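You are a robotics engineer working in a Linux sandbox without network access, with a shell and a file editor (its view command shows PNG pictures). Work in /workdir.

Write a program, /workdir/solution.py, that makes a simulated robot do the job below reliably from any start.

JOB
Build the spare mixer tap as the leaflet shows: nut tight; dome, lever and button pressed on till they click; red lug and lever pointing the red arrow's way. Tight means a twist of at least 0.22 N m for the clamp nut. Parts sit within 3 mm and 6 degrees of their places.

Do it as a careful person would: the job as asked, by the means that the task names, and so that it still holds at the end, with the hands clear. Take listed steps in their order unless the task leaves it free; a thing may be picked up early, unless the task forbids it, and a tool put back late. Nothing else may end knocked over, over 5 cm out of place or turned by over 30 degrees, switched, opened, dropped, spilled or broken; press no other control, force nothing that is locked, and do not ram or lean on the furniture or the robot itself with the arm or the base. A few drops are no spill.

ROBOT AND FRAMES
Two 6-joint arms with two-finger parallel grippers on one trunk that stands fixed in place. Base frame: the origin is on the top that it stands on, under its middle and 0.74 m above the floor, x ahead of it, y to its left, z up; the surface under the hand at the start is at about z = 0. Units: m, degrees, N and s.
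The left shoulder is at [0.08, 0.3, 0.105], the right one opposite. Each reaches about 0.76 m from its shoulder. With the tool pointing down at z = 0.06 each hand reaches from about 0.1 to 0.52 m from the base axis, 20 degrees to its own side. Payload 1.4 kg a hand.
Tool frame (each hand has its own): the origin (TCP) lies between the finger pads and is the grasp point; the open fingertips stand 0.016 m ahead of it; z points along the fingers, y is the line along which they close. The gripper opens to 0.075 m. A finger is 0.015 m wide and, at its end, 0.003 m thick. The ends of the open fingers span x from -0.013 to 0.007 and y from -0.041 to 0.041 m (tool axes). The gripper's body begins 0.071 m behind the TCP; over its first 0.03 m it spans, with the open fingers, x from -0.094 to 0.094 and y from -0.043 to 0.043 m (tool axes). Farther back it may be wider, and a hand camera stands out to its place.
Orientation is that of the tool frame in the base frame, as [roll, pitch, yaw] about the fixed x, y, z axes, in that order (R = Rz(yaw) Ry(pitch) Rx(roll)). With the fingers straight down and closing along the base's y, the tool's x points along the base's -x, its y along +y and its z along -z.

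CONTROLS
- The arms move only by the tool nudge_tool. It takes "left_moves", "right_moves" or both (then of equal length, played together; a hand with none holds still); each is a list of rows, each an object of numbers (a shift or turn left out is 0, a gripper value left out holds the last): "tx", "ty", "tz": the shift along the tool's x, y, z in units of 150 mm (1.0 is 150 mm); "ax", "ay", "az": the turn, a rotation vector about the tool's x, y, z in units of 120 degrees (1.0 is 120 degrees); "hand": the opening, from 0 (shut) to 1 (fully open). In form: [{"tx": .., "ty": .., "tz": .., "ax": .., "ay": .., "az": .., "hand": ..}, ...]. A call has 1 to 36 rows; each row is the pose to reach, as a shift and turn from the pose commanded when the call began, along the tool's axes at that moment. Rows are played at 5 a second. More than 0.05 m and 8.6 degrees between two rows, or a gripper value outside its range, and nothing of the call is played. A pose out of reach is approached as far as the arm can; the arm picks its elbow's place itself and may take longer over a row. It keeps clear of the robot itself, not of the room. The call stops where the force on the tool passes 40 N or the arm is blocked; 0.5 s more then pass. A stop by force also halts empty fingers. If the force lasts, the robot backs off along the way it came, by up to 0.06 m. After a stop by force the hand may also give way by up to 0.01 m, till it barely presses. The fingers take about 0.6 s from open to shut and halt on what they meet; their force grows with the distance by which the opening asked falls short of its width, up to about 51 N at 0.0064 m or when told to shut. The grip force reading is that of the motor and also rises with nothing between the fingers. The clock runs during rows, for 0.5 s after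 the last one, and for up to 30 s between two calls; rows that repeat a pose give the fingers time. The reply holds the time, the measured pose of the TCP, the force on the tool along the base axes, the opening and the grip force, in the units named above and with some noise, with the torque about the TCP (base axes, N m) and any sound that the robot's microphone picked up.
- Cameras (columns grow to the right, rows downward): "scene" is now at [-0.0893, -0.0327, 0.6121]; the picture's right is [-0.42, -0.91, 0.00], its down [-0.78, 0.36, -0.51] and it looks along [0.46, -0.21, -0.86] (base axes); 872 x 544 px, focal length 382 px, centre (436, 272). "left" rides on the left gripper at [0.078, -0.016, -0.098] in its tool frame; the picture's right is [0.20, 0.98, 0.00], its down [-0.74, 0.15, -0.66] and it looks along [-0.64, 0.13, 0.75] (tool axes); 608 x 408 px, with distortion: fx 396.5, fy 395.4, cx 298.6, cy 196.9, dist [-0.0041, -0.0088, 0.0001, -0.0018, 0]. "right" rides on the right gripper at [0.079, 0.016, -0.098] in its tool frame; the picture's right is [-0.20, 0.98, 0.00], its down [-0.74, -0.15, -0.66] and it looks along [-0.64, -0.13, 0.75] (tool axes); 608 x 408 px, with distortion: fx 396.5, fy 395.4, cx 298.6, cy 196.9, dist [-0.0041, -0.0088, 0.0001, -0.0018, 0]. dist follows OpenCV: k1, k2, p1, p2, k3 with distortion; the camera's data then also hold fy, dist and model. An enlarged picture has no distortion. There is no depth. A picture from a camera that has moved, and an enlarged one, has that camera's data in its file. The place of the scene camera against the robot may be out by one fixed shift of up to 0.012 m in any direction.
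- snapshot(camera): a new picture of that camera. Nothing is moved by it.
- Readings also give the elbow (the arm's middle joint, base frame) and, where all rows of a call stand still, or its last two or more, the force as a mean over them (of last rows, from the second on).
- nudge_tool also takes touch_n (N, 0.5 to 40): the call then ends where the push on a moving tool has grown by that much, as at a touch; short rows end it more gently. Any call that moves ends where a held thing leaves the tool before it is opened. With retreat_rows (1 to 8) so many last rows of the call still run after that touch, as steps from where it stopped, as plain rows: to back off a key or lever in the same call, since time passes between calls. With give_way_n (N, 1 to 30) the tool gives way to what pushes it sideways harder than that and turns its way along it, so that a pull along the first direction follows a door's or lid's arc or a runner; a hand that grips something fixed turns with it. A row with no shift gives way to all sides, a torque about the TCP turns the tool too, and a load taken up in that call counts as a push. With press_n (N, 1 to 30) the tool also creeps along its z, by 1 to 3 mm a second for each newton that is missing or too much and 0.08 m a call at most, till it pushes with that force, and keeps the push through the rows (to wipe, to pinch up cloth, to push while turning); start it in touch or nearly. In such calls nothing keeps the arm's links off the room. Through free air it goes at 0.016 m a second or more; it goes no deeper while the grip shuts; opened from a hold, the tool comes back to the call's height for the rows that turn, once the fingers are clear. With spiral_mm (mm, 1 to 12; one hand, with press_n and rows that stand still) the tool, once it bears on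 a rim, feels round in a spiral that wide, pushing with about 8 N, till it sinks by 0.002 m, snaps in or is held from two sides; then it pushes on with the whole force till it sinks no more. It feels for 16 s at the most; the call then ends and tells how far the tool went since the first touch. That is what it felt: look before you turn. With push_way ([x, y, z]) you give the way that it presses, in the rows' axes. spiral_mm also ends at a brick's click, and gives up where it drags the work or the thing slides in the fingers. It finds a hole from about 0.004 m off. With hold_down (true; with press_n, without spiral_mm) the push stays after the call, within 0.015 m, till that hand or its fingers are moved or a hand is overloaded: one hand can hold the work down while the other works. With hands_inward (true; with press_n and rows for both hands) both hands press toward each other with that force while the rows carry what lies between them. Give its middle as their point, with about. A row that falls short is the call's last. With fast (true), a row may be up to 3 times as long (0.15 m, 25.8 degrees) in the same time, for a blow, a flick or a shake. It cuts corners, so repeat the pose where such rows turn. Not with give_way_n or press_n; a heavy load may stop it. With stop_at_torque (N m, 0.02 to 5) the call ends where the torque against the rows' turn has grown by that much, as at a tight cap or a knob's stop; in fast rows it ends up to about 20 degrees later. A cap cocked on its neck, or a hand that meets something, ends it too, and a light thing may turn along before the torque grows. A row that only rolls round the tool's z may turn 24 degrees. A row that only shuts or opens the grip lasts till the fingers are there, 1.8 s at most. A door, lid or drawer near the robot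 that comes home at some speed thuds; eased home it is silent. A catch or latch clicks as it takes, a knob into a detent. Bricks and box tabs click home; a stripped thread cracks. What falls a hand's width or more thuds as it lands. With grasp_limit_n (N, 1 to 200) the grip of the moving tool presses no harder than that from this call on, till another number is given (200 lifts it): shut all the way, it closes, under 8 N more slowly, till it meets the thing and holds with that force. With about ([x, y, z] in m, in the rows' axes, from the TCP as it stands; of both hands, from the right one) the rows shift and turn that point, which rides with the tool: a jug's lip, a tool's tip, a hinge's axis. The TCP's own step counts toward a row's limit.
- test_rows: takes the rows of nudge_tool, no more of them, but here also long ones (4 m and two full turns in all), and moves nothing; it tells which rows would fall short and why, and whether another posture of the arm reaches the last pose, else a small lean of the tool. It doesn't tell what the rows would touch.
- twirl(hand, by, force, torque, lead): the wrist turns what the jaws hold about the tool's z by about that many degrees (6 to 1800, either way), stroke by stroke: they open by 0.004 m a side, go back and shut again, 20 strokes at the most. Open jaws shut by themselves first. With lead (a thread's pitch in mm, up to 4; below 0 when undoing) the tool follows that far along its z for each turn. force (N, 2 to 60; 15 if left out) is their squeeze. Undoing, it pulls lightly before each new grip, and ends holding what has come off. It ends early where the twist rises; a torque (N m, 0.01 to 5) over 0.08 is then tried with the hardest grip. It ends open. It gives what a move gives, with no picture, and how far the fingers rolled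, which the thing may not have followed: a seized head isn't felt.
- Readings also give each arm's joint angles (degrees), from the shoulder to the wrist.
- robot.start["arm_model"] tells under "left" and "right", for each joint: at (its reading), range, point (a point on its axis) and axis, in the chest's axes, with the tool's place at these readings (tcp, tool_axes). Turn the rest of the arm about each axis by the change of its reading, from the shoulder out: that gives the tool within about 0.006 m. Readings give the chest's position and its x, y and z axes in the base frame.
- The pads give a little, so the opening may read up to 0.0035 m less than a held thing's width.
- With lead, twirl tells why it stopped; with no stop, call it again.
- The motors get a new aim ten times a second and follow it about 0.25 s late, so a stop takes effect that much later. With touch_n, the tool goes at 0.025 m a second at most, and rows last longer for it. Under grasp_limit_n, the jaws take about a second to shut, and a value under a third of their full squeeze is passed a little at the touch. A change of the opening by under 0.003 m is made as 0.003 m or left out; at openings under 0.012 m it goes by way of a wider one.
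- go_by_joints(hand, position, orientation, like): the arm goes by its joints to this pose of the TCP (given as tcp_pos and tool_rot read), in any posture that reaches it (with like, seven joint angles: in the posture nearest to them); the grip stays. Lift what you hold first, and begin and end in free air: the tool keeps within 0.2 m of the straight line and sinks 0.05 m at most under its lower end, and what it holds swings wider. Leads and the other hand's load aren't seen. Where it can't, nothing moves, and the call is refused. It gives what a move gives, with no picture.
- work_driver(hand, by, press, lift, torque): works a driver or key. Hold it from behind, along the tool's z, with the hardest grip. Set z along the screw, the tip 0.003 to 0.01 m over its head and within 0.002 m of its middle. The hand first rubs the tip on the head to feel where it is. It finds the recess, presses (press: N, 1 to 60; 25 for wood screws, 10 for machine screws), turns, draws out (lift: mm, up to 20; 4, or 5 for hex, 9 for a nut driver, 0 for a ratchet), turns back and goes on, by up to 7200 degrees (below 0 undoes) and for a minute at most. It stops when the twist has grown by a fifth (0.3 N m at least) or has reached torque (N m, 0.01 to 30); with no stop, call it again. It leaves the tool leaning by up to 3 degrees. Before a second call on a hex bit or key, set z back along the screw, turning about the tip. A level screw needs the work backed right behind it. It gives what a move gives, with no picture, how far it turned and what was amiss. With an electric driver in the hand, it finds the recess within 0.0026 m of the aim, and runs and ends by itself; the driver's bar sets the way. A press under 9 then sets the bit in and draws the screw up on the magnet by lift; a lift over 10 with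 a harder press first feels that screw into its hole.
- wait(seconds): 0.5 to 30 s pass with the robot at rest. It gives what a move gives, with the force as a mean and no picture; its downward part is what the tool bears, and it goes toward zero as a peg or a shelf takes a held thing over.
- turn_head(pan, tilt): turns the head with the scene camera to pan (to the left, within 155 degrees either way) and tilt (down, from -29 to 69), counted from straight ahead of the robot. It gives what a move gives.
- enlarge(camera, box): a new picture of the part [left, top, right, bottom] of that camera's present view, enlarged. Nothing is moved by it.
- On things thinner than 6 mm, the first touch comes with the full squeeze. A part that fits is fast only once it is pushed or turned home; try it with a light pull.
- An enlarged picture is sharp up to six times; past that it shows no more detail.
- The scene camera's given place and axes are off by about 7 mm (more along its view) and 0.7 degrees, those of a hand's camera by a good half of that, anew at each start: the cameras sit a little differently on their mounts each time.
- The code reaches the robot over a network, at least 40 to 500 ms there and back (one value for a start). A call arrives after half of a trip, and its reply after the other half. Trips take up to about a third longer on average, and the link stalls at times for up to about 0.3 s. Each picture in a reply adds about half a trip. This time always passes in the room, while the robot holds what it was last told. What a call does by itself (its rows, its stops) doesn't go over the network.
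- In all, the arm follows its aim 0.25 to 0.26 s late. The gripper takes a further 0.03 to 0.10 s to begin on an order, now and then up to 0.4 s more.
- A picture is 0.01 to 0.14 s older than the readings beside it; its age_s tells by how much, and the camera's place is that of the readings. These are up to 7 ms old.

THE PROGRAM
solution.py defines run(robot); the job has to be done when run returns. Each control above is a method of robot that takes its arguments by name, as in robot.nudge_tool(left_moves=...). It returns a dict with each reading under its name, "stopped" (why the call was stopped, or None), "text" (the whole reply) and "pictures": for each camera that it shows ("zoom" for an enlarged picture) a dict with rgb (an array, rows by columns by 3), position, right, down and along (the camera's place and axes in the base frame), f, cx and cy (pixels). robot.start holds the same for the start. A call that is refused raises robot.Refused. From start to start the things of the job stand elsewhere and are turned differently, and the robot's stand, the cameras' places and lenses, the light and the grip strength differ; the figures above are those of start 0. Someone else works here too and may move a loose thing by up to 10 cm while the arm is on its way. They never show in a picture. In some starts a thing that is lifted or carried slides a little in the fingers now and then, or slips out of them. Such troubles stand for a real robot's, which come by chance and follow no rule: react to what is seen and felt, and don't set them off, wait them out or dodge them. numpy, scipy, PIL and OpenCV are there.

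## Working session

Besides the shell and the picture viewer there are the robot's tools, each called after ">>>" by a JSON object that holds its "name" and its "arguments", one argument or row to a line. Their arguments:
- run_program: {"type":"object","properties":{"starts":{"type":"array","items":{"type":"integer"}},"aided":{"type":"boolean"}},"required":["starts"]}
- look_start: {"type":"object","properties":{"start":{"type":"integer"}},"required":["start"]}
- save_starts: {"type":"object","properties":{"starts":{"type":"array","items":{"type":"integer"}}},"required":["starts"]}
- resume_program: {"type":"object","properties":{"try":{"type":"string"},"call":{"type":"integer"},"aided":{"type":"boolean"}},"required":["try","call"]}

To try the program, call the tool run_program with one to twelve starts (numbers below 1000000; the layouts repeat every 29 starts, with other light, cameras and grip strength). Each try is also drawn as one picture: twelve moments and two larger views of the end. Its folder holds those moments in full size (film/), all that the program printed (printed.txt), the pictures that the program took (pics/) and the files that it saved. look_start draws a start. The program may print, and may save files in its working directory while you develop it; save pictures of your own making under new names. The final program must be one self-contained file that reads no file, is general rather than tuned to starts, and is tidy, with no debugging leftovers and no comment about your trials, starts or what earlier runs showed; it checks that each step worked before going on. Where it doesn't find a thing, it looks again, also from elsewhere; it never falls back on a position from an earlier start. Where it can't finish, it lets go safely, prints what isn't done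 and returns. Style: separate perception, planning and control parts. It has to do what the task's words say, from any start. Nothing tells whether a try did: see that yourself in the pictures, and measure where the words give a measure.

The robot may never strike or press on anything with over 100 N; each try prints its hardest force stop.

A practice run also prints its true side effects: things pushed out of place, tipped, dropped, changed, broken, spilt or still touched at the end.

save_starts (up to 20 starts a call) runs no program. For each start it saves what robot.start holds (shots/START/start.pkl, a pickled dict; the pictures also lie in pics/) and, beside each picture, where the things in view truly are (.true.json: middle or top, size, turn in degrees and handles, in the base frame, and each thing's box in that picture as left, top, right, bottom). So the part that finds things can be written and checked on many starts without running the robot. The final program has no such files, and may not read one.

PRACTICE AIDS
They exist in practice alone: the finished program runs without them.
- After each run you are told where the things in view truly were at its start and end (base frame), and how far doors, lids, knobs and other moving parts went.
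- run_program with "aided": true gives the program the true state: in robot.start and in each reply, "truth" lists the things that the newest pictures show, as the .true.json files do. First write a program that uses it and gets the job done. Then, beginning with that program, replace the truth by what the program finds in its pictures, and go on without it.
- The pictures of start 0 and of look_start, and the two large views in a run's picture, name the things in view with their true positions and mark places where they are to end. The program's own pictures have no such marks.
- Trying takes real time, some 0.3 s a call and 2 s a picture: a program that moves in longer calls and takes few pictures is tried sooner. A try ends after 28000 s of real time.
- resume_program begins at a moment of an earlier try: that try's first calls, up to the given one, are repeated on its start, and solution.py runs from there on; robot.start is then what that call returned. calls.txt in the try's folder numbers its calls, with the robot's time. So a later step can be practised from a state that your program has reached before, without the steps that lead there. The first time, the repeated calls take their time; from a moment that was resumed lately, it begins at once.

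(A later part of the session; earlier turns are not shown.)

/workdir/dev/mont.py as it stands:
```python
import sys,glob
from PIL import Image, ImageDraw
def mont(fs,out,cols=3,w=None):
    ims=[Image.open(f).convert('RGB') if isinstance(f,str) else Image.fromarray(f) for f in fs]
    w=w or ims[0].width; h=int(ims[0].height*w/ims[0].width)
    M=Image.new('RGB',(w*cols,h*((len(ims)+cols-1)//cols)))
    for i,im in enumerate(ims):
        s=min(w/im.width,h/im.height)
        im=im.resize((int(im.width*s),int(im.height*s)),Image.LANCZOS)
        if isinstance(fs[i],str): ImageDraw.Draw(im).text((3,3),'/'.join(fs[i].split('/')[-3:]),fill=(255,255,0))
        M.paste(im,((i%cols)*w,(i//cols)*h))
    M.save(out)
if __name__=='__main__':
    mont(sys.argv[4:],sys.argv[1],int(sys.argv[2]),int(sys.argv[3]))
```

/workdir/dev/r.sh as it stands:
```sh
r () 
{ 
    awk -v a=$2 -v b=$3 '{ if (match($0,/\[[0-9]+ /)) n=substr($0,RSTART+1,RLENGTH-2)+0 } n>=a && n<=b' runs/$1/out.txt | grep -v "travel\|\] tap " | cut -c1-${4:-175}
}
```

```bash
cd /workdir; sed -n 420,790p src/f_planning.py
```

```text
         100 * i + 50 + k, True) for i, lean in enumerate(LEANS) for k in range(4)]


def spout_grasps():
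    """Grasps round the pipe, from stations of (x, z, slope, width, depth short of the pads' middle, cost); away from
    the point of balance, or with the fingertips alone, the spout may droop in the fingers."""
    stations = ((97, 81, 40, 26, 0, 0), (78, 64.7, 40, 24.7, 0, 0.5), (60, 49.4, 40, 23.6, 0, 1.5),
                (117, 95.5, 33, 27, 0, 1.2), (134, 103.8, 24, 30, 0, 2.5),
                (88, 73.2, 40, 25.4, 7, 2), (69, 57, 40, 24.2, 7, 2.7))
    rows = [(shift(x * MM, 0, z * MM) @ turn_y(-slope * DEG) @ turn_x(roll * DEG) @ tool_axes(flip, lean * DEG)
             @ shift(2 * MM, 0, -short * MM), width, cost + (lean / 50) ** 2)
            for x, z, slope, width, short, cost in stations
            for flip in (0, math.pi) for roll in range(-90, 91, 15) for lean in range(-45, 46, 15)]
    return [row + (k, True) for k, row in enumerate(rows)]


def pickups(frame, width, past, headings=HEADINGS):
    """Grasps for a part that lies upset: they close across a frame's z at these headings, come from all round and
    reach that far past its origin."""
    return [(frame @ tool_axes(heading, lean * DEG) @ pose(past * MM * UP - FINGERTIP), width, 0.0, 0, False)
            for heading in headings for lean in range(0, 360, 15)]


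class Step:
    """One picture of the leaflet. Heights (millimetres) are those of the part's origin: where it meets the
    tap, where it has been led onto each narrow place, and where it comes to rest. A part that clicks on has
    a crown: the height of its top, the gap between the fingertips that press on it and the force that it may take.
    A snug one has to be lined up from two sides."""

    def __init__(self, shape, grasps, squeeze, yaws, heights, rest=np.eye(4), crown=None, snug=False, upset=None):
        self.shape, self.grasps, self.squeeze, self.snug = shape, Grasps(shape, grasps), squeeze, snug
        self.pickups = Grasps(shape, upset) if upset else self.grasps
        self.yaws, self.rest, self.crown = np.array(yaws), rest, crown
        self.entry, *self.stages, self.home = np.array(heights) * MM
        self.keyed = len(yaws) < 3

    def targets(self, board):
        return np.array([board @ shift(z=self.home) @ turn_z(yaw) for yaw in self.yaws])


def leaflet_steps():
    ring, any_ring = round_grasps(48, (0, 2.5), 10.5), pickups(shift(z=4 * MM), 48, 4)
    any_cartridge = sum((pickups(turn_z(aside * DEG) @ shift(1.7 * MM, 0, 15 * MM), 31, 6, ACROSS)
                         for aside in range(-20, 21, 10)), pickups(shift(z=12 * MM), 28, 6))
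    handle = HANDLE @ shift(x=30 * MM) @ turn_y(90 * DEG)
    any_lever = (pickups(shift(z=9 * MM), 36, 6) + pickups(handle, 13.3, 3, (0, math.pi))
                 + pickups(handle, 4.6, 5, ACROSS))
    return [Step(GASKET, plate_grasps(56, ((-1.5, 0), (0, 1))), 20, (0, math.pi), (POST_TOP, 119, 100, 55, DECK)),
            Step(PLATE, plate_grasps(55, ((0, 0),)), 50, (0, math.pi), (POST_TOP, 119, 100, 56, 45)),
            Step(RING, ring, 16, HEADINGS, (POST_TOP, 119, 100, 62, 56), upset=any_ring),
            Step(SPOUT, spout_grasps(), 60, HEADINGS, (POST_TOP, 119, 109, 99, 88, 77, 69, 64),
                 rest=shift(z=12.3 * MM) @ turn_y(30 * DEG), snug=True),
            Step(RING, ring, 16, HEADINGS, (POST_TOP, 119, 105.2), upset=any_ring),
            Step(CARTRIDGE, cartridge_grasps(), 30, (0,), (POST_TOP, 119, 109, 105), snug=True,
                 upset=any_cartridge),
            Step(NUT, round_grasps(43, (3, 11), 14), 35, HEADINGS, (156.5, 131, 121), upset=pickups(shift(z=7 * MM), 43, 6)),
            Step(DOME, round_grasps(50, (2, 10), 13), 60, HEADINGS, (156.5, 138, 126, 114.5), crown=(25.7, 26, 24),
                 upset=pickups(shift(z=8 * MM), 50, 7)),
            Step(LEVER, round_grasps(36, (2, 12), 13, symmetric=False), 60, (0,), (156.5, 149, 141), crown=(22, 16, 24),
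                 snug=True, upset=any_lever),
            Step(BUTTON, round_grasps(17, (0, 2.5), 9), 60, HEADINGS, (168.5, 164), crown=(10.5, 0, 18), snug=True,
                 upset=pickups(shift(z=2.5 * MM), 17, 3))]


def taking_costs(space, T, lift, grasps, chosen):
    """Cost of taking (or setting down) a thing at pose T with each chosen grasp."""
    at, width = T @ grasps.T[chosen], grasps.width[chosen]
    cost = space.posture_cost([(at, opened(width)), (at @ shift(z=-BACK_OFF / 2), opened(width)),
                               (at @ shift(z=-BACK_OFF), opened(width)), (raised(at, lift), width)])
    alive = np.isfinite(cost)
    gaps = barred_gaps(space.arm.side, space.arm.joints(at[alive]), opened(width[alive]))
    cost[alive] += 3 * np.clip(1 - gaps.min(-1) / 0.012, 0, 1)
    return cost


def lag_of(q, asked):
    """How far the tool stands from where it is asked to be; at more than MOST_LAG the robot takes it for blocked."""
    return np.linalg.norm(forward(asked)[0][..., :3, 3] - forward(q)[0][..., :3, 3], axis=-1)


def pressing_costs(space, T, force):
    """Cost of pressing down at these tool poses, for which the soft arm has to be asked far beyond them."""
    q = space.arm.joints(T)
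    asked = q + strain(q, np.r_[-force * UP, 0, 0, 0])
    return np.nan_to_num(np.clip((lag_of(q, asked) - MOST_LAG) / 0.01 + 1, 0, 5)) + 3 * (joint_margin(asked) < 0)


def fitting_costs(space, step, board, grips, widths, least=3.5 * DEG):
    """Cost of fitting a part held by each grip (tool in the part's frame), for each of the step's yaws."""
    targets, rise = step.targets(board), step.entry + HOVER - step.home
    gap = np.minimum(space.load_gap(targets, step.shape, space.loose),
                     space.load_gap(raised(targets, rise), step.shape, space.loose))
    at, width = targets[None] @ grips[:, None], widths[:, None]
    low = raised(at, dip(at, step.home + 0.001))
    cost = space.posture_cost([(low, opened(width)), (raised(at, rise), width), (raised(at, rise / 2), width),
                               (low @ shift(z=-BACK_OFF), opened(width))], least)
    cost += np.where(gap > 0.004, 2 * np.clip(1 - gap / 0.04, 0, 1) ** 2, np.inf)
    if step.crown:
        cost += pressing_costs(space, at, step.crown[2])
    if step.shape is SPOUT:
        alive = np.isfinite(cost)
        gap = space.sight_gap(space.arm.joints(raised(at[alive], rise)), apply(board, (0, 0, step.entry + 0.03)))
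        cost[alive] += np.where(gap > 0.015, 2 * np.clip(1 - gap / 0.05, 0, 1), np.inf)
        cost += 0.4 * np.abs(wrap(step.yaws))
    return cost


def family_costs(space, step, board):
    """Cost of fitting the part with a grasp of each family."""
    grasps = step.grasps
    costs, first = np.full(len(grasps.first), np.inf), grasps.first[grasps.fits[grasps.first]]
    costs[grasps.family[first]] = fitting_costs(space, step, board, grasps.T[first], grasps.width[first]).min(1)
    return costs


def free_spots(room, thing, rest, yaws):
    """Poses on the mat at which the thing could be set down, and how cramped each is."""
    spots = np.array([shift(x, y) @ turn_z(yaw) @ rest for x in np.arange(0.12, 0.55, 0.035)
                      for y in np.arange(-0.65, 0.65, 0.035) for yaw in yaws])
    skins = carried(spots, thing.shape.skin)
    gap = distance(room.solids([thing]) + room.arm_feet(), skins).min(1)
    on_mat = (skins[:, :, :2] @ room.mat[:, :2].T + room.mat[:, 2] < -0.03).all((1, 2))
    keep = (gap > 0.012) & on_mat
    return spots[keep], 2 * (1 - gap[keep] / FAR) ** 2


class Carry:
    """Which arm takes a part with which of some grasps; if it can't go home like that, the spot at which it is
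    set down, or else that it is handed over."""

    def __init__(self, cost, side, grasps, index, spot=None, handed=False):
        self.cost, self.side, self.spot, self.handed = cost, side, spot, handed
        self.grip, self.width = grasps.T[index], grasps.width[index]


def fined(fines, side, grasps):
    """What each grasp costs an arm, with the fines (side, grip, amount) for like ones that did not work."""
    return grasps.cost + sum(amount * (np.einsum("nij,ij->n", grasps.T[:, :3, :3], grip[:3, :3]) > 2.85)
                             for arm, grip, amount in fines if arm == side)


def plan_carry(room, thing, step, fines):
    """The cheapest way home for a part: at once, by way of the mat, or from hand to hand."""
    grasps, spaces, takes, fits, plans = step.grasps, {}, {}, {}, []
    for side in room.arms:
        spaces[side] = space = room.space(side, [thing])
        takes[side] = fined(fines, side, grasps) + taking_costs(space, thing.T, room.lift(thing), grasps, slice(None))
        fits[side] = family_costs(space, step, room.board.T)
        total = takes[side] + fits[side][grasps.family]
        plans.append(Carry(total.min(), side, grasps, total.argmin()))
    if min(plan.cost for plan in plans) > 5.5 + min(fit.min() for fit in fits.values()):
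        plans += plan_relays(room, thing, step, spaces, takes, fits)
    if min(plan.cost for plan in plans) > (16 if tilt_of(thing.T) < 35 * DEG else 8):
        plans += [plan for side in room.arms for plan in plan_hand_overs(room, thing, step, side, fines)]
    return min(plans, key=lambda plan: plan.cost)


def plan_relays(room, thing, step, spaces, takes, fits):
    """Carries to spots on the mat from which the part can be taken anew and fitted."""
    grasps = step.grasps
    spots, cramped = free_spots(room, thing, step.rest, HEADINGS[::3] if step.keyed or step.shape is SPOUT else [0])
    depth = np.minimum(0, (hand_ball_centres(step.rest @ grasps.T, opened(grasps.width))[..., 2] - HAND_BALLS[:, 3]).min(1))
    legs = []
    for setting_down in (True, False):
        options = {}
        for side, space in spaces.items():
            if setting_down:
                by_family = np.full(len(grasps.first), np.inf)
                np.minimum.at(by_family, grasps.family, takes[side])
            else:
                by_family = fits[side] + grasps.cost[grasps.first]
            cost = np.where(depth < -0.0012, np.inf, by_family[grasps.family])
            usable = np.flatnonzero(cost < cost.min() + 3) if np.isfinite(cost.min()) else []
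            if len(usable):
                chosen = usable[::math.ceil(len(usable) / 47)]
                at = spots[:, None] @ grasps.T[chosen]
                reach = space.posture_cost([(at, None), (raised(at, 0.03), None)])
                options[side] = chosen, cost[chosen], (reach + cost[chosen]).min(1)
        if not options:
            return []
        legs.append(options)
    hopes = cramped + sum(np.min([hope for _, _, hope in options.values()], axis=0) for options in legs)
    hopes += np.linalg.norm(spots[:, :2, 3] - thing.T[:2, 3], axis=1)
    plans = []
    for k in np.argsort(hopes)[:min(150, np.isfinite(hopes).sum())]:
        if plans and min(plan.cost for plan in plans) < hopes[k] + 3.0:
            break
        best = []
        for options in legs:
            costs = [(cost + taking_costs(spaces[side], spots[k], 0.025, grasps, chosen), side, chosen)
                     for side, (chosen, cost, _) in options.items()]
            best.append(min((c.min(), side, chosen[c.argmin()]) for c, side, chosen in costs))
        (down, side, grasp), (up, _, _) = best
        kin = np.flatnonzero(grasps.family == grasps.family[grasp])
        taken = kin[takes[side][kin].argmin()]
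        plans.append(Carry(down + up + cramped[k] + 2.0, side, grasps, taken,
                           spots[k] @ grasps.T[grasp] @ inv(grasps.T[taken])))
    return plans


def hand_solids(grip, width):
    """What a hand at this pose takes up while its fingers open from that width."""
    heights, shut, wide = np.arange(-62, 16, 3.0), width / 2 / MM, opened(width) / 2 / MM
    z, backs, _, _, outers = np.array(FINGER_SECTIONS).T
    blades = [block(back, FINGER_FRONT, *sorted((side * shut, side * (wide + outer))), low, low + 3.4) for side in (-1, 1)
              for low, back, outer in zip(heights, np.interp(heights, z, backs), np.interp(heights, z, outers))]
    return placed(blades + [(pose(ball[:3]), np.full(3, ball[3]), ball[3]) for ball in HAND_BALLS[BALL_FINGER == 0]], grip)


class Meeting:
    """Finds where in the air, and with which grasp, an arm can best take a part that the other one holds out."""

    def __init__(self, room, thing, step, side, fines):
        self.shape, self.grasps = step.shape, step.grasps
        self.taker, self.giver = (Space(room.arms[arm], room.solids([thing])) for arm in (side, other_side(side)))
        self.costs = fined(fines, side, step.grasps) + np.minimum(
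            family_costs(room.space(side, [thing]), step, room.board.T), 5)[step.grasps.family]
        places = np.random.default_rng(0).uniform((0.2, -0.15, 0.12), (0.45, 0.15, 0.36), (3000, 3))
        self.poses = np.array([pose(place, R) @ pose(-step.shape.balance) for place, R in
                               zip(places, Rotation.random(len(places), 0).as_matrix())])
        self.heights = 6 * places[:, 2]

    def clear_grasps(self, grip, width):
        """Some of the best grasps that keep clear of a hand with this grip, and their costs."""
        T, widths, solids = self.grasps.T, self.grasps.width, hand_solids(grip, width)
        gaps = np.min([distance(solids, hand_ball_centres(T @ shift(z=-back), opening), HAND_BALLS[:, 3]) for back, opening in
                       ((0, widths), (0, opened(widths)), (0.01, opened(widths)), (0.03, opened(widths)))], axis=0)
        tightness = np.clip(1 - gaps / np.where(BALL_FINGER != 0, 0.008, 0.035), 0, 1).max(1)
        costs = np.where(tightness < 0.75, self.costs + 4 * tightness ** 2, np.inf)
        usable = np.flatnonzero(costs < costs.min() + 2.5)
        usable = usable[::1 + len(usable) // 50]
        return usable, costs[usable]

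    def plan(self, grip, width):
        """Cost, pose of the part and index of the taker's grasp, for a giver with this grip."""
        usable, costs = self.clear_grasps(grip, width)
        held = self.heights + self.giver.posture_cost([(self.poses @ grip, None),
                                                       (self.poses @ grip @ shift(z=-BACK_OFF), None)], 6 * DEG)
        poses, held = self.poses[np.isfinite(held)], held[np.isfinite(held)]
        at = poses[:, None] @ self.grasps.T[usable]
        hopes = held[:, None] + costs + self.taker.posture_cost([(at, None), (at @ shift(z=-BACK_OFF), None)], 6 * DEG)
        where, how = np.unravel_index(np.argsort(hopes, axis=None)[:min(200, np.isfinite(hopes).sum())], hopes.shape)
        if not len(where):
            return np.inf, None, None
        gaps, balls = [self.giver.load_gap(poses[where], self.shape)], []
        for space, T in ((self.giver, poses[where] @ grip), (self.taker, at[where, how])):
            q = space.arm.joints(np.array([T, T @ shift(z=-BACK_OFF)]))
            gaps.append(space.gaps(q, FULL_OPENING).min((0, 2)))
            balls.append(space.arm.balls(q[0], FULL_OPENING)[:, len(HAND_BALLS):])
        apart_ = np.linalg.norm(balls[0][:, None] - balls[1][:, :, None], axis=3) - LINK_BALLS[:, 5] - LINK_BALLS[:, 5:]
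        gap = np.min(gaps + [apart_.min((1, 2))], axis=0)
        total = np.where(gap > 0.015, hopes[where, how] + 3 * np.clip(1 - gap / 0.04, 0, 1), np.inf)
        return total.min(), poses[where[total.argmin()]], usable[how[total.argmin()]]


def plan_hand_overs(room, thing, step, side, fines):
    """Carries in which this arm takes a part however it lies and holds it out to the other one."""
    grasps = step.pickups
    at = thing.T @ grasps.T
    costs = fined(fines, side, grasps) + 3 * (1 + at[:, 2, 2]) + 6 * at[:, 2, 1] ** 2 \
        + taking_costs(room.space(side, [thing]), thing.T, room.lift(thing), grasps, slice(None))
    usable = np.flatnonzero(costs < costs.min() + 2)
    if not len(usable):
        return []
    meeting = Meeting(room, thing, step, other_side(side), fines)
    return [Carry(costs[k] + meeting.plan(grasps.T[k], grasps.width[k])[0] + 3, side, grasps, k, handed=True)
            for k in {costs.argmin(), *usable[::1 + len(usable) // 9]}]


def plan_put_down(room, space, thing, step, grip, width):
    """A pose on the mat at which the thing can be set down as it is held: the way it rests, if that can be."""
    hanging = pose(rotation=(tool_axes(0, 15 * DEG) @ inv(grip))[:3, :3])
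    for rest in (step.rest, raised(hanging, -apply(hanging, thing.shape.skin)[:, 2].min())):
        spots, cost = free_spots(room, thing, rest, HEADINGS[::3])
        cost += 8 * np.abs(np.linalg.norm(spots[:, :2, 3] - space.arm.base[:2, 3], axis=1) - 0.3) \
            + 3 * np.abs(spots[:, 1, 3]) + space.posture_cost([(spots @ grip, None)])
        best = np.argsort(cost)[:400]
        at = raised(spots[best] @ grip, dip(rest @ grip, 0.002))
        cost = cost[best] + space.posture_cost([(at, opened(width)), (raised(at, 0.025), width),
                                                (at @ shift(z=-BACK_OFF), opened(width))])
        if np.isfinite(cost).any():
            return spots[best[cost.argmin()]]
    raise Trouble(f"there is no place for the {thing.shape.name}")


def leading_run(cost, q):
    """For each row of poses along an arc: how many of them, from the first on, can be passed without a jump."""
    smooth = np.nan_to_num(np.abs(np.diff(q, axis=1, prepend=q[:, :1])).max(-1), nan=9.0) < 25 * DEG
    return np.cumprod(np.isfinite(cost) & smooth, axis=1).sum(1)


def plan_stroke(space, T, grasps):
    """For the nut at pose T: the grasp at which the best clockwise stroke begins, and that stroke's angle."""
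    at = T @ grasps.T
    cost = space.posture_cost([(at, opened(grasps.width)), (raised(at, -0.005), opened(grasps.width))], 4 * DEG)
    ends = cost + space.posture_cost([(at @ shift(z=-BACK_OFF), opened(grasps.width))])
    start = np.arange(len(at))
    arcs = start[:, None] - start[:, None] % len(HEADINGS) + (start[:, None] - np.arange(19)) % len(HEADINGS)
    count = leading_run(ends[arcs], space.arm.joints(at)[arcs])
    merit = np.where(np.arange(19) < count[:, None], np.arange(19) - 2 * np.maximum.accumulate(cost[arcs], axis=1), -99)
    grasp, steps = np.unravel_index(np.argmax(merit - grasps.cost[:, None]), merit.shape)
    return int(grasp), steps * 10 * DEG


def swivel_arcs(room, spout, yaw):
    """The spout's poses along each free way round from where it points to that yaw, the shorter first."""
    now = yaw_of(inv(room.board.T) @ spout.T)
    short = wrap(yaw - now)
    solids = room.solids(fitted=False) + [solid for side in room.arms for solid in room.arm_solids(side, PARKED[side])]
    for angle in (short, short - math.copysign(2 * math.pi, short)):
        arc = np.array([room.board.T @ shift(z=spout.T[2, 3]) @ turn_z(now + a)
                        for a in np.linspace(0, angle, 2 + int(abs(angle) / (8 * DEG)))])
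        gaps = distance(solids, carried(arc, SPOUT.skin)).min(1)
        if gaps.min() >= min(0.012, gaps[0] - 0.002, gaps[-1] - 0.002):
            yield arc


def plan_swivel(space, arc, grips, widths, costs):
    """The grip that takes the spout farthest along an arc: (merit, grip, number of the arc's poses passed)."""
    at, width = arc[None] @ grips[:, None], widths[:, None]
    cost = space.posture_cost([(at, opened(width))], 3 * DEG)
    count = leading_run(cost, space.arm.joints(at))
    ends = np.full(cost.shape, np.inf)
    alive = np.arange(len(arc)) < count[:, None]
    ends[alive] = space.posture_cost([(at[alive] @ shift(z=-BACK_OFF), np.broadcast_to(opened(width), cost.shape)[alive])])
    merit = np.arange(len(arc)) + 4 * (np.arange(len(arc)) == len(arc) - 1) \
        - np.maximum.accumulate(cost, axis=1) - ends - ends[:, :1] - costs[:, None]
    merit[:, 0] = -np.inf
    grip, last = np.unravel_index(np.argmax(merit), merit.shape)
    return merit[grip, last], int(grip), int(last) + 1


def hindrance(room, spout, yaw, steps):
    """How much harder than usual these steps are while the spout points along that yaw."""
    before, total = spout.T, 0.0
    spout.T = room.board.T @ shift(z=before[2, 3]) @ turn_z(yaw)
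    for step in steps:
        grasps, spaces = step.grasps, [room.space(side) for side in room.arms]
        costs = [min((family_costs(space, step, room.board.T) + grasps.cost[grasps.first]).min() for space in spaces)]
        if step.shape is NUT:
            span = max(plan_stroke(space, room.board.T @ shift(z=step.home), grasps)[1] for space in spaces)
            costs[0] += 2 * max(0, 100 * DEG / (span + 1e-6) - 1)
        for thing in room.all(step.shape):
            costs.append(min((taking_costs(room.space(side, [thing]), thing.T, room.lift(thing), grasps, slice(None))
                              + grasps.cost).min() for side in room.arms))
        total += np.clip(np.array(costs) - 2.0, 0, 20).sum()
    spout.T = before
    return total


def best_spout_yaw(room, spout, steps):
    """Where the spout should point during these steps: the arrow's way, unless it is in the hands' way there."""
    best = hindrance(room, spout, 0.0, steps), 0.0
    for yaw in np.array([30, -30, 60, -60, 90, -90, 120, -120]) * DEG:
        trouble = 3.0 + 0.5 * abs(yaw)
        if trouble < best[0] and next(swivel_arcs(room, spout, yaw), None) is not None:
            best = min(best, (trouble + hindrance(room, spout, yaw, steps), yaw))
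    return best[1]


def plan_press(space, T, step):
    """Cost and tool pose for pressing a part at pose T down with the fingertips on its top."""
    height, gap, force = step.crown
    poses = T @ np.array([pinch(heading, lean, height, height) for lean in LEANS for heading in HEADINGS])
    cost = space.posture_cost([(raised(poses, 0.003), gap * MM), (raised(poses, 0.025), gap * MM)])
    cost += pressing_costs(space, poses, force + 8) + np.repeat((LEANS / (25 * DEG)) ** 2, len(HEADINGS))
    return cost.min(), poses[cost.argmin()]
```

```bash
cd /workdir; cat src/h_skills.py
```

```text
# ======================================================================================
# CONTROL: the skills from which the job is put together
# ======================================================================================

PITCH, THREAD_RUN = 1.5 * MM, 4 * MM
TIGHT = 0.34


class Worker:
    """The head and the two hands in their room."""

    def __init__(self, robot):
        self.rig, self.room = Rig(robot), Room()
        self.head = Head(self.rig)
        self.hands = {side: Hand(self.rig, side) for side in ARM_BASES}
        self.room.arms = {side: hand.arm for side, hand in self.hands.items()}

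    def space(self, hand, without=()):
        other = self.hands[other_side(hand.side)]
        if other.load is not None:
            other.load.T = other.part()
        return self.room.space(hand.side, [*without, hand.load], other.q())

    def travel(self, hand, goal, opening=None, margin=0.022):
        """Takes a hand and what it holds to these joints by a free way."""
        if np.isnan(goal).any():
            raise Trouble("a pose is out of reach")
        load = hand.load and (hand.load.shape, hand.held)
        corners = self.space(hand).path(hand.goal, goal, max(opening or 0, hand.opening()), load, margin)
        if corners is None:
            raise Trouble("there is no free way")
        hand.through(corners, pace=0.8 if load else 1.0, opening=opening)

    def park(self, but=None):
        for hand in self.hands.values():
            if hand is not but and not hand.parked():
                self.travel(hand, PARKED[hand.side])

    def unfold(self):
        """Draws both hands up and back from where they begin, before anything is known of the room."""
        for hand in self.hands.values():
            hand.through([hand.goal, FOLDED, PARKED[hand.side]])

    def blockers(self, hand, view, without=()):
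        """The fingers and the things that may hide something in this view."""
        back = inv(view.T)
        near = [thing for thing in self.room.things if thing not in without and thing is not hand.load
                and norm(thing.middle() - view.T[:3, 3]) < 0.25 + thing.shape.radius]
        return view.fingers + [(thing.shape.mesh, back @ thing.T) for thing in near]

    def measure_mount(self, hand):
        """Where the camera truly sits on the hand, as the fingers show against one background or another."""
        found = []
        for q in (FOLDED, PARKED[hand.side], FOLDED + (0, 0, 0, 0, 0, 1.0)):
            self.travel(hand, q)
            views = []
            for opening in (FULL_OPENING, 0.02):
                hand.fingers(opening)
                views.append((hand.picture(), hand.opening()))
            found.append(find_mount(hand.arm.seen_mount, views))
            if found[-1][1].support > 0.48:
                break
        return max(found, key=lambda pair: pair[1].support)[0]

    def calibrate(self, hand):
        """Finds the camera's mount, and the arm's true geometry from views of the board."""
        arm, board, failures = hand.arm, self.room.board, 0
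        arm.reset(self.measure_mount(hand))
        while len(arm.sightings) < 5:
            goal = next_board_view(self.space(hand), board, hand.goal, len(arm.sightings) + failures)
            self.travel(hand, goal, FULL_OPENING, margin=0.022 if len(arm.sightings) > 1 else 0.05)
            view = hand.picture()
            seen, fit = sight_board(view, board, self.blockers(hand, view, [board]), len(arm.sightings) < 2)
            if fit.support > 0.68 - 0.03 * failures and fit.count > 80:
                arm.learn(hand.q(), seen @ POST_MARK, board.T @ POST_MARK, SIGHTING_WEIGHTS)
            elif failures < 1 + len(arm.sightings):
                failures += 1
            else:
                raise Missing(f"the {hand.side} camera did not find the board")

    # ---------------------------------------------------------------- taking and setting down

    def look_at(self, hand, thing, reach=0.012):
        """A thing's pose as it shows from close by."""
        view, shape = hand.picture(surroundings(thing.T, thing.shape, reach)), thing.shape
        other, blockers = self.hands[other_side(hand.side)], self.blockers(hand, view, [thing])
        tilt = 0.05 if shape is SPOUT or tilt_of(thing.T) > 2 * DEG else 0.006
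        yaw = {CARTRIDGE: 0.4, LEVER: 0.12, SPOUT: 0.05, GASKET: 0.04, PLATE: 0.04}.get(shape, 1e-4)
        spread = [reach / 2, reach / 2, 0.002, tilt, tilt, yaw]
        if other.load is thing or (shape is not SPOUT and tilt_of(thing.T) > 10 * DEG):
            spread = [0.004] * 3 + [0.1] * 3
            blockers.append((fingers_at(other.opening()), inv(view.T) @ other.tool()))
        T, fit = best_front(view, PATTERN_OF[shape], [thing.T], spread, blockers, reach)
        if fit.support < 0.55 and not thing.fitted:
            T, fit = shake(view, shape, T, fit, blockers, reach)
        if fit.support < 0.45:
            thing.lost = not thing.fitted
            raise Missing(f"the {shape.name} is not where it was")
        return PATTERN_OF[shape].nearest(T, thing.T)

    def close_on(self, hand, at, width, squeeze):
        """Moves the open fingers in from behind to the tool pose at, and shuts them on something that wide."""
        hand.line(at @ shift(z=-0.7 * BACK_OFF), raised(at, 0.003), pace=0.6, hold=1)
        hand.settle(0.9 * MM, 3 * MM, tries=2)
        balls = hand_ball_centres(at, opened(width))
        touches = min(balls[:, 2].min(), distance(self.room.board.solids()[:1], balls).min()) < 0.003
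        hand.line(at, hold=1, push=hand.pressing(-1.5 * touches * UP, apply(at, FINGERTIP)))
        if not touches:
            hand.settle(1.2 * MM, 1.2 * MM, tries=2)
        before = hand.tool()
        if not -0.0045 < hand.fingers(0.0, squeeze) - width < 0.003:
            self.back_off(hand, width)
            raise Trouble("the fingers did not close on the part")
        return before

    def back_off(self, hand, width):
        """Takes the strain off the arm, opens the fingers and draws them back."""
        hand.line(hand.tool())
        hand.fingers(opened(width))
        hand.line(hand.tool() @ shift(z=-BACK_OFF), pace=0.6)

    def grasp(self, hand, thing, grip, width, squeeze):
        """Looks at a thing and closes on it, unless it turns out to lie otherwise than planned; tells if it did."""
        expected = thing.T
        self.travel(hand, hand.arm.joints(thing.T @ grip @ shift(z=-BACK_OFF)), opened(width))
        thing.T = self.look_at(hand, thing)
        at = thing.T @ grip
        change = offset(expected, thing.T)
        if norm(change[:3]) > 0.025 or norm(change[3:]) > 15 * DEG or hand.arm.margin(hand.arm.joints(at)) < 0:
            return False
        hand.held = inv(self.close_on(hand, at, width, squeeze)) @ thing.T
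        hand.held[1, 3] = inv(grip)[1, 3]
        hand.load, hand.width = thing, hand.opening()
        return True

    def take(self, hand, thing, carry, squeeze):
        """Picks a thing up as planned; tells if it could."""
        if not self.grasp(hand, thing, carry.grip, carry.width, squeeze):
            return False
        hand.line(raised(thing.T @ carry.grip, self.room.lift(thing)), pace=0.4, hold=1)
        return True

    def let_go(self, hand):
        thing, hand.load = hand.load, None
        thing.T = hand.part()
        self.back_off(hand, hand.opening())

    def check_hold(self, hand):
        """Measures how the held thing lies in the fingers."""
        view = hand.picture(surroundings(hand.part(), hand.load.shape, 0.012))
        held, fit = locate_held(Sight(view, inv(hand.arm.mount), hand.opening()), hand.load.shape, hand.held, 0.006)
        return held if fit.support > 0.45 else hand.held

    def hand_over(self, giver, step, fines):
        """Passes what a hand holds to the other one, in a grasp that suits the step; returns that hand."""
        taker, thing = self.hands[other_side(giver.side)], giver.load
        meeting = Meeting(self.room, thing, step, taker.side, fines)
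        for _ in range(3):
            giver.held = self.check_hold(giver)
            cost, T, k = meeting.plan(inv(giver.held), giver.opening())
            if not np.isfinite(cost):
                break
            self.park(but=giver)
            self.travel(giver, giver.arm.joints(T @ inv(giver.held)))
            thing.T = giver.part()
            if self.grasp(taker, thing, step.grasps.T[k], step.grasps.width[k], step.squeeze):
                self.let_go(giver)
                self.park(but=taker)
                return taker
            giver.held = giver.held @ pose(rotation=(inv(giver.part()) @ thing.T)[:3, :3])
        raise Awkward(f"the {step.shape.name} cannot be handed over")

    def set_down(self, hand, spot):
        """Puts the held thing on the mat at this pose."""
        self.travel(hand, hand.arm.joints(raised(spot, 0.025) @ inv(hand.held)))
        held = self.check_hold(hand)
        if hand.arm.margin(hand.arm.joints(spot @ inv(held))) > 0:
            hand.held = held
        self.lower(hand, hand.landing(spot, 0.0))
        self.bear_down(hand, hand.landing(spot, 0.0), 3.0)
        self.let_go(hand)

    def withdraw(self, hand):
        """Gets a hand out of close quarters after a mishap, with what it still holds."""
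        hand.line(hand.tool(), pace=0.5)
        if hand.load is not None:
            hand.load.T = hand.part()
            rise = self.room.lift(hand.load) if self.room.on_tap(hand.load.T) else 0.05 - hand.load.T[2, 3]
            goals = [raised(hand.tool(), rise * share) for share in (1, 0.7, 0.4) if rise > 0]
        elif self.space(hand).gaps(hand.q(), opened(hand.opening())).min() < 0.012:
            hand.fingers(opened(hand.opening()))
            goals = [hand.tool() @ shift(z=-BACK_OFF * share) for share in (1, 0.7, 0.4)]
        else:
            goals = []
        for goal in goals:
            if hand.arm.margin(hand.arm.joints(goal)) > -1 * DEG:
                return hand.line(goal, pace=0.3)

    # ---------------------------------------------------------------- fitting

    def post_witness(self, hand, height):
        """Brings the other hand to where its camera sees this one's work at that height on the tap."""
        witness, eye = self.hands[other_side(hand.side)], self.head if hand.load.shape is SPOUT else hand
        q = witness_view(self.space(witness), witness.goal, self.room.space(hand.side, [hand.load]), hand.q(),
                         apply(self.room.board.T, (0, 0, height)), eye.camera()[:3, 3])
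        if q is not None:
            self.travel(witness, q, FULL_OPENING, margin=0.03)
        return [] if q is None else [witness]

    def look_at_fit(self, hand, height, reach, witnesses=()):
        """Measures the held part against the tap; returns the board's pose as it shows from here, or None."""
        tool, shape = hand.tool(), hand.load.shape

        def around(size):
            return np.vstack([apply(tool @ hand.held, (0, 0, min(shape.top, 0.04) / 2)) + size * CORNERS,
                              apply(self.room.board.T, (0, 0, height - 0.02)) + size * CORNERS])

        own = around(0.05 if shape in (GASKET, PLATE) else 0.03 + reach)
        views = [self.head.picture(np.vstack([own, apply(tool @ hand.held, shape.skin)])) if shape is SPOUT
                 else hand.picture(own)] + [witness.picture(around(0.045)) for witness in witnesses]
        board, held = locate_fit(views, self.room.board.T, self.room.tap_mesh(), height, shape, tool, hand.held,
                                 hand.opening(), reach)
        if held is not None:
            hand.held = held
        return board if held is not None else None

    def hover(self, hand, step, witnessed):
        """Brings the held part exactly over its place; returns the part's pose at home."""
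        board, yaw, found, witnesses = self.room.board.T, None, 0, []
        for look in range(7):
            costs = fitting_costs(self.room.space(hand.side, [hand.load]), step, self.room.board.T,
                                  inv(hand.held)[None], np.array([hand.opening()]), 1 * DEG)[0]
            if not np.isfinite(costs.min()):
                raise Awkward(f"the {step.shape.name} cannot be fitted as it is held")
            if yaw is None or costs[yaw] > costs.min() + 4:
                yaw, found, witnesses = costs.argmin(), 0, []
                above = shift(z=step.entry + HOVER) @ turn_z(step.yaws[yaw])
                q = hand.arm.joints(np.array([raised(board, more) @ above @ inv(hand.held) for more in (0.012, 0.006, 0)]))
                self.park(but=hand)
                self.travel(hand, q[np.argmax(hand.arm.margin(q) >= min(2 * DEG, hand.arm.margin(q).max()))])
            if witnessed and found == 1:
                witnesses = self.post_witness(hand, step.entry)
            seen = self.look_at_fit(hand, step.entry, (0.003 if found else 0.005) * (1 + look // 3), witnesses)
            if seen is None:
                seen = self.look_at_fit(hand, step.entry, 0.012, witnesses)
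            if seen is None:
                raise Missing(f"the {step.shape.name} and the tap do not show together")
            board, found = seen, found + 1
            miss = offset(hand.part(), board @ above)
            if found > 1 and norm(miss[:2]) < (0.6 + 0.2 * found) * MM and norm(miss[3:]) < (0.6 + 0.2 * found) * DEG:
                return board @ shift(z=step.home) @ turn_z(step.yaws[yaw])
            if hand.arm.margin(hand.arm.joints(board @ above @ inv(hand.held))) > 0:
                hand.line(board @ above @ inv(hand.held), pace=0.5, hold=1)
                hand.settle(0.6 * MM, 3 * MM, point=hand.held[:3, 3], tries=2)
        raise Trouble(f"the {step.shape.name} could not be lined up")

    @staticmethod
    def lower(hand, T):
        """Lowers the held part toward the pose T; tells by how much it stays above it."""
        hand.line(T @ inv(hand.held), pace=0.25, hold=1)
        return hand.part()[2, 3] - T[2, 3]

    @staticmethod
    def bear_down(hand, T, force):
        """Pushes the held part straight down from where it sticks above the pose T; tells by how much it stays
        above T."""
        at = raised(T, max(0.0, hand.part()[2, 3] - T[2, 3]))
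        hand.line(at @ inv(hand.held), pace=0.25, hold=1, push=hand.pressing(-force * UP, at[:3, 3]))
        return hand.part()[2, 3] - T[2, 3]

    @staticmethod
    def feel_round(hand, T, turns_, rock, swing):
        """Moves the part, as it is pushed down, in a spiral round the pose T, rocking it and swinging it about
        its axis, till it sinks; tells if it did."""
        at = raised(T, hand.part()[2, 3] - T[2, 3])
        for turn in range(turns_):
            poses = [moved(at, np.r_[0.2 * MM * a * np.array([math.cos(a), math.sin(a), 0]), min(1, a / 9) * np.array(
                [rock * math.cos(1.4 * a), rock * math.sin(1.4 * a), swing * math.sin(0.75 * a)])])
                     for a in np.linspace(turn, turn + 1, 25) * 2 * math.pi]
            hand.follow(hand.arm.joints(np.array(poses) @ inv(hand.held)), hand.push, rows=8 + 3 * turn)
            if hand.part()[2, 3] < at[2, 3] - 0.002:
                return True
        return False

    def slide_on(self, hand, step, home):
        """Leads the held part over each narrow place down to its home, and gives that as it was felt; where the
        part jams it is lifted off again."""
        def felt():
            return pose(np.r_[hand.part()[:2, 3], home[2, 3]], home[:3, :3])

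        sleeve, last = step.shape is SPOUT, hand.landing(home, home[2, 3])[2, 3] - home[2, 3]
        swing = step.keyed * (2.5 if step.shape.radius > 0.1 else 6) * DEG
        self.lower(hand, raised(home, step.entry + 0.003 - step.home))
        hand.settle(0.5 * MM, 3 * MM, point=hand.held[:3, 3], tries=2)
        for height in (*step.stages, step.home):
            rise, allowed = max(height - step.home, last), 0.004 if step.crown or height > step.home else 0.0028
            lag, forces = self.lower(hand, raised(home, rise)), [2.5, 5.5]
            guided = hand.part()[2, 3] - home[2, 3] < step.entry - step.home - 0.006
            if sleeve and guided:
                home = felt()
            while lag > allowed and forces:
                before, lag = lag, self.bear_down(hand, raised(home, rise), forces[0])
                if lag > max(allowed, before - 0.0015):
                    if self.feel_round(hand, home, 3 if guided or sleeve else 5, 1.5 * DEG * sleeve, swing):
                        home = felt()
                    else:
                        forces.pop(0)
                    lag = hand.part()[2, 3] - home[2, 3] - rise
            if lag > allowed:
                self.lower(hand, raised(home, step.entry + HOVER - step.home))
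                raise Trouble(f"the {step.shape.name} did not slide on")
        self.bear_down(hand, raised(home, last), 2.5)
        return home

    def press(self, hand, point, clicks):
        """Presses down at a point, harder and harder, till it clicks or the fingers slide; tells if it clicked."""
        self.park(but=hand)
        at = hand.tool()
        for force in PRESS_FORCES:
            push = hand.pressing(-force * UP, point)
            asked = hand.command(hand.goal, push)
            if self.rig.clicks > clicks or hand.tool()[2, 3] < at[2, 3] - 0.011 \
                    or joint_margin(asked) < -1.5 * DEG or lag_of(hand.goal, asked) > MOST_LAG:
                break
            try:
                hand.follow(hand.goal[None], push, pace=0.35, hold=1)
            except Stopped:
                break
        hand.line(hand.tool(), pace=0.5)
        return self.rig.clicks > clicks

    def press_on_top(self, thing, step):
        """Presses a part that sits on the tap with the fingertips; tells if it clicked."""
        self.park()
        (cost, at), hand = min(((plan_press(self.space(hand, [thing]), thing.T, step), hand)
                                for hand in self.hands.values()), key=lambda plan: plan[0][0])
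        if not np.isfinite(cost):
            raise Trouble(f"the {step.shape.name} cannot be reached from above")
        self.travel(hand, hand.arm.joints(raised(at, 0.025)), 0.03)
        at = self.look_at(hand, thing, 0.004) @ inv(thing.T) @ at
        hand.line(raised(at, 0.005), pace=0.4, hold=1, opening=step.crown[1] * MM)
        hand.settle(0.6 * MM, 2 * MM)
        hand.line(at, pace=0.15, hold=1, push=hand.pressing(-3 * UP, apply(at, FINGERTIP)))
        clicked = self.press(hand, apply(at, FINGERTIP), self.rig.clicks)
        hand.line(raised(at, 0.025), pace=0.5)
        return clicked

    # ---------------------------------------------------------------- turning

    def tighten(self, nut, step):
        """Runs the nut down stroke by stroke and draws it tight."""
        (grasp, span), hand = max(((plan_stroke(self.space(hand, [nut]), nut.T, step.grasps), hand)
                                   for hand in self.hands.values()), key=lambda plan: plan[0][1])
        if span < 30 * DEG:
            raise Trouble("the nut cannot be turned")
        grip, width = step.grasps.T[grasp], step.grasps.width[grasp]
        self.park(but=hand)
        self.travel(hand, hand.arm.joints(nut.T @ grip @ shift(z=-BACK_OFF)), opened(width))
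        T = self.look_at(hand, nut, 0.004)
        T = pose(T[:3, 3], nut.T[:3, :3])
        self.close_on(hand, T @ grip, width, step.squeeze)
        angles = np.linspace(0, span - 6 * DEG, 30)
        for _ in range(math.ceil(1700 * DEG / angles[-1])):
            sink = np.minimum(angles * PITCH / (2 * math.pi), max(0.0, T[2, 3] - step.home + 0.005))
            arc = hand.arm.joints(np.array([raised(T, -dz) @ turn_z(-a) @ grip for a, dz in zip(angles, sink)]))
            try:
                hand.follow(arc, hand.pressing(-3 * UP, T[:3, 3]), stop_at_torque=0.2)
            except Stopped:
                if self.draw_tight(hand, T[:3, 3]):
                    self.back_off(hand, width)
                    return
            T = raised(T, -sink[np.abs(arc - hand.q()).sum(1).argmin()])
            hand.fingers(width + 0.012)
            back = hand.arm.joints(np.array([T @ turn_z(-a) @ grip for a in angles]))
            hand.follow(back[np.abs(back - hand.q()).sum(1).argmin()::-1], hold=1)
            hand.fingers(0.0, step.squeeze)
        self.back_off(hand, width)
        raise Trouble("the nut did not get tight")

    @staticmethod
    def draw_tight(hand, axis):
        """With the hardest grip turns slowly on about an upright axis; tells whether the twist got high enough."""
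        hand.fingers(0.0, 60)
        start, best = hand.tool(), 0.0
        for angle in np.arange(3, 40, 2) * DEG:
            ahead = pose(axis) @ turn_z(-angle) @ pose(-axis) @ start
            if hand.arm.margin(hand.arm.joints(ahead)) < 0 or best > TIGHT or (angle > 12 * DEG and best < 0.12):
                break
            hand.line(ahead, pace=0.2, hold=2)
            best = max(best, min(hand.reading("moment")[2], -(hand.miss()[5] + 0.7 * DEG) * JOINT_STIFFNESS[5]))
        return best > TIGHT

    def swivel(self, spout, step, yaw):
        """Leads the spout round by its pipe toward a yaw, as far as one grasp can take it; tells if it arrived."""
        grasps = step.grasps
        plans = [(*plan_swivel(self.space(hand, [spout]), arc, grasps.T, grasps.width, grasps.cost / 3), hand, arc)
                 for arc in list(swivel_arcs(self.room, spout, yaw))[:1] for hand in self.hands.values()]
        merit, grasp, count, hand, arc = max(plans, key=lambda plan: plan[0], default=(-np.inf,) + (None,) * 4)
        if not np.isfinite(merit):
            raise Trouble("the spout cannot be swivelled")
        grip, width = grasps.T[grasp], grasps.width[grasp]
        self.park(but=hand)
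        self.travel(hand, hand.arm.joints(arc[0] @ grip @ shift(z=-BACK_OFF)), opened(width))
        self.close_on(hand, arc[0] @ grip, width, 15)
        hand.line(*(arc[1:count] @ grip), pace=0.5, hold=1)
        hand.settle(1.0 * MM, 5 * MM, tries=2)
        spout.T = arc[count - 1]
        self.back_off(hand, width)
        return count == len(arc)
```

```bash
cd /workdir; . dev/r.sh; grep -n "Trying again\|Stopped\|While" runs/039_start129/out.txt | cut -c1-150 | head -30; ls runs/039_start129 | head -60; cat dev/exp8.py; cat dev/lib.py | head -80
```

```text
36:Trying again, as the board was moved.
280:Trying again, as the cartridge cannot be fitted as it is held.
305:Trying again, as the cartridge cannot be fitted as it is held.
330:Trying again, as the cartridge cannot be fitted as it is held.
355:Trying again, as the cartridge cannot be fitted as it is held.
380:Trying again, as the cartridge cannot be fitted as it is held.
406:Trying again, as the cartridge cannot be fitted as it is held.
432:Trying again, as the cartridge cannot be fitted as it is held.
481:Trying again, as no grasp brings the cartridge home.
525:Trying again, as no grasp brings the cartridge home.
581:Trying again, as no grasp brings the cartridge home.
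660:Trying again, as no grasp brings the cartridge home.
739:Trying again, as no grasp brings the cartridge home.
743:Stopped, as the cartridge could not be fitted. Not done: cartridge, clamp nut, dome, lever, button.
calls.txt
film
film.png
fit_005_front.jpg
fit_007_board.jpg
fit_009_front.jpg
fit_010_front.jpg
fit_011_front.jpg
fit_012_front.jpg
fit_013_front.jpg
fit_014_front.jpg
fit_015_front.jpg
fit_016_front.jpg
fit_017_front.jpg
fit_018_front.jpg
fit_019_front.jpg
fit_020_front.jpg
fit_021_front.jpg
fit_028_board.jpg
fit_030_board.jpg
fit_032_board.jpg
fit_034_board.jpg
fit_036_board.jpg
fit_039_front.jpg
fit_040_front.jpg
fit_042_front.jpg
fit_050_board.jpg
fit_052_board.jpg
fit_054_board.jpg
fit_056_board.jpg
fit_058_board.jpg
fit_061_front.jpg
fit_068_board.jpg
fit_070_board.jpg
fit_072_board.jpg
fit_074_board.jpg
fit_076_board.jpg
fit_080_front.jpg
fit_083_front.jpg
fit_092_held.jpg
fit_094_held.jpg
fit_107_ontap.jpg
fit_110_front.jpg
fit_117_held.jpg
fit_120_held.jpg
fit_134_ontap.jpg
fit_137_front.jpg
fit_143_held.jpg
fit_145_held.jpg
fit_157_ontap.jpg
fit_160_front.jpg
fit_169_held.jpg
fit_177_front.jpg
fit_179_front.jpg
fit_182_front.jpg
fit_188_held.jpg
fit_193_held.jpg
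fit_193_tri.jpg
fit_198_held.jpg
fit_198_tri.jpg
def run(robot): dev_main(robot,whole)
import glob,json,pickle,sys,time,os
for _f in sorted(glob.glob('/workdir/src/[a-y]_*.py')):
    exec(compile(open(_f).read(),_f,'exec'))
from PIL import Image
from mont import mont
np.set_printoptions(precision=4,suppress=True,linewidth=170)
def load(png):
    j=json.load(open(png[:-4]+'.json'));j['rgb']=np.array(Image.open(png).convert('RGB'));return View(j)
def draw(view,things,scale=1,blockers=(),crop=False,img=None):
    im=cv2.resize(view.rgb,None,fx=scale,fy=scale,interpolation=cv2.INTER_CUBIC) if img is None else img
    allp=[]
    for m,T in things:
        t=Trace(view,m,T,[(a,b) for a,b in things if a is not m]+list(blockers))
        if not len(t.uv):continue
        o,s=view.edges_across(t.uv,t.normals,2);hit=((abs(o)<1.2)&(s>.2)).any(1)
        for p,h in zip(t.uv,hit):
            q=(p+.5)*scale-.5;allp.append(q)
            cv2.circle(im,(int(round(q[0]*8)),int(round(q[1]*8))),8,(0,255,255) if h else (255,0,255),-1,cv2.LINE_AA,3)
    if crop and allp:
        a=np.maximum(np.min(allp,0)-25,0).astype(int);b=(np.max(allp,0)+25).astype(int);im=im[a[1]:b[1],a[0]:b[0]]
    return np.ascontiguousarray(im)
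def bundle(items,build,p0,ps,widths=(4,3,2,1.4,1,.7,.7),pose_s=[.01]*3+[.05]*3,verbose=True,count=500):
    """items: list of dict(view,T,blockers); fits the shape parameters and every pose"""
    p=np.array(p0,float);p0=p.copy();ps=np.array(ps,float);n=len(p)
    for w in widths:
        D=[];cache={}
        for it in items:
            key=it.get('op');bb=build if key is None else build(key)
            if key not in cache:
                m=bb(p);cache[key]=m,[bb(p+np.eye(n)[i]*1e-2) if ps[i]>0 else m for i in range(n)]
            m,ms=cache[key]
            v,T=it['view'],it['T'];t=Trace(v,m,T,it.get('blockers',()),count)
            if len(t.uv)<10: D.append(None);continue
            P=t.points(m)
            Jp=np.stack([((v.pixels(apply(moved(T,s),P))-t.uv)*t.normals).sum(1)/1e-5 for s in np.eye(6)*1e-5],1)
            Js=np.stack([((v.pixels(apply(T,t.points(mm)))-t.uv)*t.normals).sum(1)/1e-2 for mm in ms],1)
            o,s=v.edges_across(t.uv,t.normals,int(3*w+2));D.append([Jp,Js,o,s,np.zeros(6)])
        dp=np.zeros(n);Pp=np.diag(np.maximum(ps,1e-6)**-2.)
        for k in range(6):
            sig=max(.6,w*(1-.08*k));H=Pp.copy();g=-Pp@(p+dp-p0);keep=[]
            for d,it in zip(D,items):
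                if d is None:keep.append(None);continue
                Jp,Js,o,s,dx=d;miss=o-(Jp@dx+Js@dp)[:,None];od=s*np.exp(-.5*(miss/sig)**2);tr=od/(od.sum(1,keepdims=True)+.12)
                W=tr.sum(1)/sig**2/4;r=(tr*miss).sum(1)/sig**2/4
                PP=np.diag(np.array(it.get('s',pose_s))**-2.)
                A=np.linalg.inv(Jp.T@(Jp*W[:,None])+PP);Bm=Jp.T@(Js*W[:,None]);gp=Jp.T@r-PP@dx
                H+=Js.T@(Js*W[:,None])-Bm.T@A@Bm;g+=Js.T@r-Bm.T@A@gp;keep.append((A,Bm,gp))
                it['support']=float(((abs(miss)<1.2)&(s>.2)).any(1).mean())
            st=np.linalg.solve(H,g);dp+=st
            for d,kp in zip(D,keep):
                if d is not None:d[4]+=kp[0]@(kp[2]-kp[1]@st)
        p+=dp
        for d,it in zip(D,items):
            if d is not None:it['T']=moved(it['T'],d[4])
    if verbose:print('p',p.round(2),'\n sd',np.sqrt(np.diag(np.linalg.inv(H))).round(2),'\n support',np.round([it.get('support',0) for it in items],2))
    return p
def tool_of(r,side): return pose(r[side+'_tcp_pos'],Rotation.from_euler('xyz',r[side+'_tool_rot'],degrees=True).as_matrix())
def things(r):
    t=r['truth'];return t['things'] if isinstance(t,dict) else t
def rectify(view,T,x0,x1,y0,y1,px=4,grid=10,gain=1):
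    """picture warped onto the plane z=0 of pose T (camera frame), mm ranges; x right, y up"""
    xs=np.arange(x0,x1,1/px);ys=np.arange(y1,y0,-1/px);X,Y=np.meshgrid(xs,ys)
    uv=view.pixels(apply(T,np.stack([X,Y,0*X],-1)*MM)).astype(np.float32)
    im=cv2.remap(view.rgb,uv,None,cv2.INTER_CUBIC)
    if gain!=1: im=(255*(im/255.)**(1/gain)).astype(np.uint8)
    o=im.copy()
    for g in range(int(np.ceil(x0/grid))*grid,int(x1),grid):
        cv2.line(o,(int((g-x0)*px),0),(int((g-x0)*px),im.shape[0]),(255,0,0) if g==0 else (0,255,255),1)
    for g in range(int(np.ceil(y0/grid))*grid,int(y1),grid):
        cv2.line(o,(0,int((y1-g)*px)),(im.shape[1],int((y1-g)*px)),(255,0,0) if g==0 else (0,255,255),1)
    im=cv2.addWeighted(im,.7,o,.3,0)
    for g in range(int(np.ceil(x0/grid/2))*grid*2,int(x1),grid*2): cv2.putText(im,str(g),(int((g-x0)*px)+1,12),0,.4,(255,255,0),1)
    for g in range(int(np.ceil(y0/grid/2))*grid*2,int(y1),grid*2): cv2.putText(im,str(g),(1,int((y1-g)*px)-1),0,.4,(255,255,0),1)
    return im
TRUE_SHAPES={'mixer tap body':BOARD,'deck gasket':GASKET,'deck plate':PLATE,'swivel spout':SPOUT,'bearing ring':RING,'tap cartridge':CARTRIDGE,'clamp nut':NUT,'dome cover':DOME,'steel lever':LEVER,'lever button':BUTTON,'spout stand':STAND,'leaflet':LEAFLET,'plate rest':REST}
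def thing_of(t):
    sh=TRUE_SHAPES[t['name']];yaw=t['yaw']*DEG
    if sh in(STAND,): R=turn_z(yaw)
    elif sh is REST: R=turn_z(yaw)
    elif sh is LEAFLET: R=turn_z(yaw+90*DEG)
```

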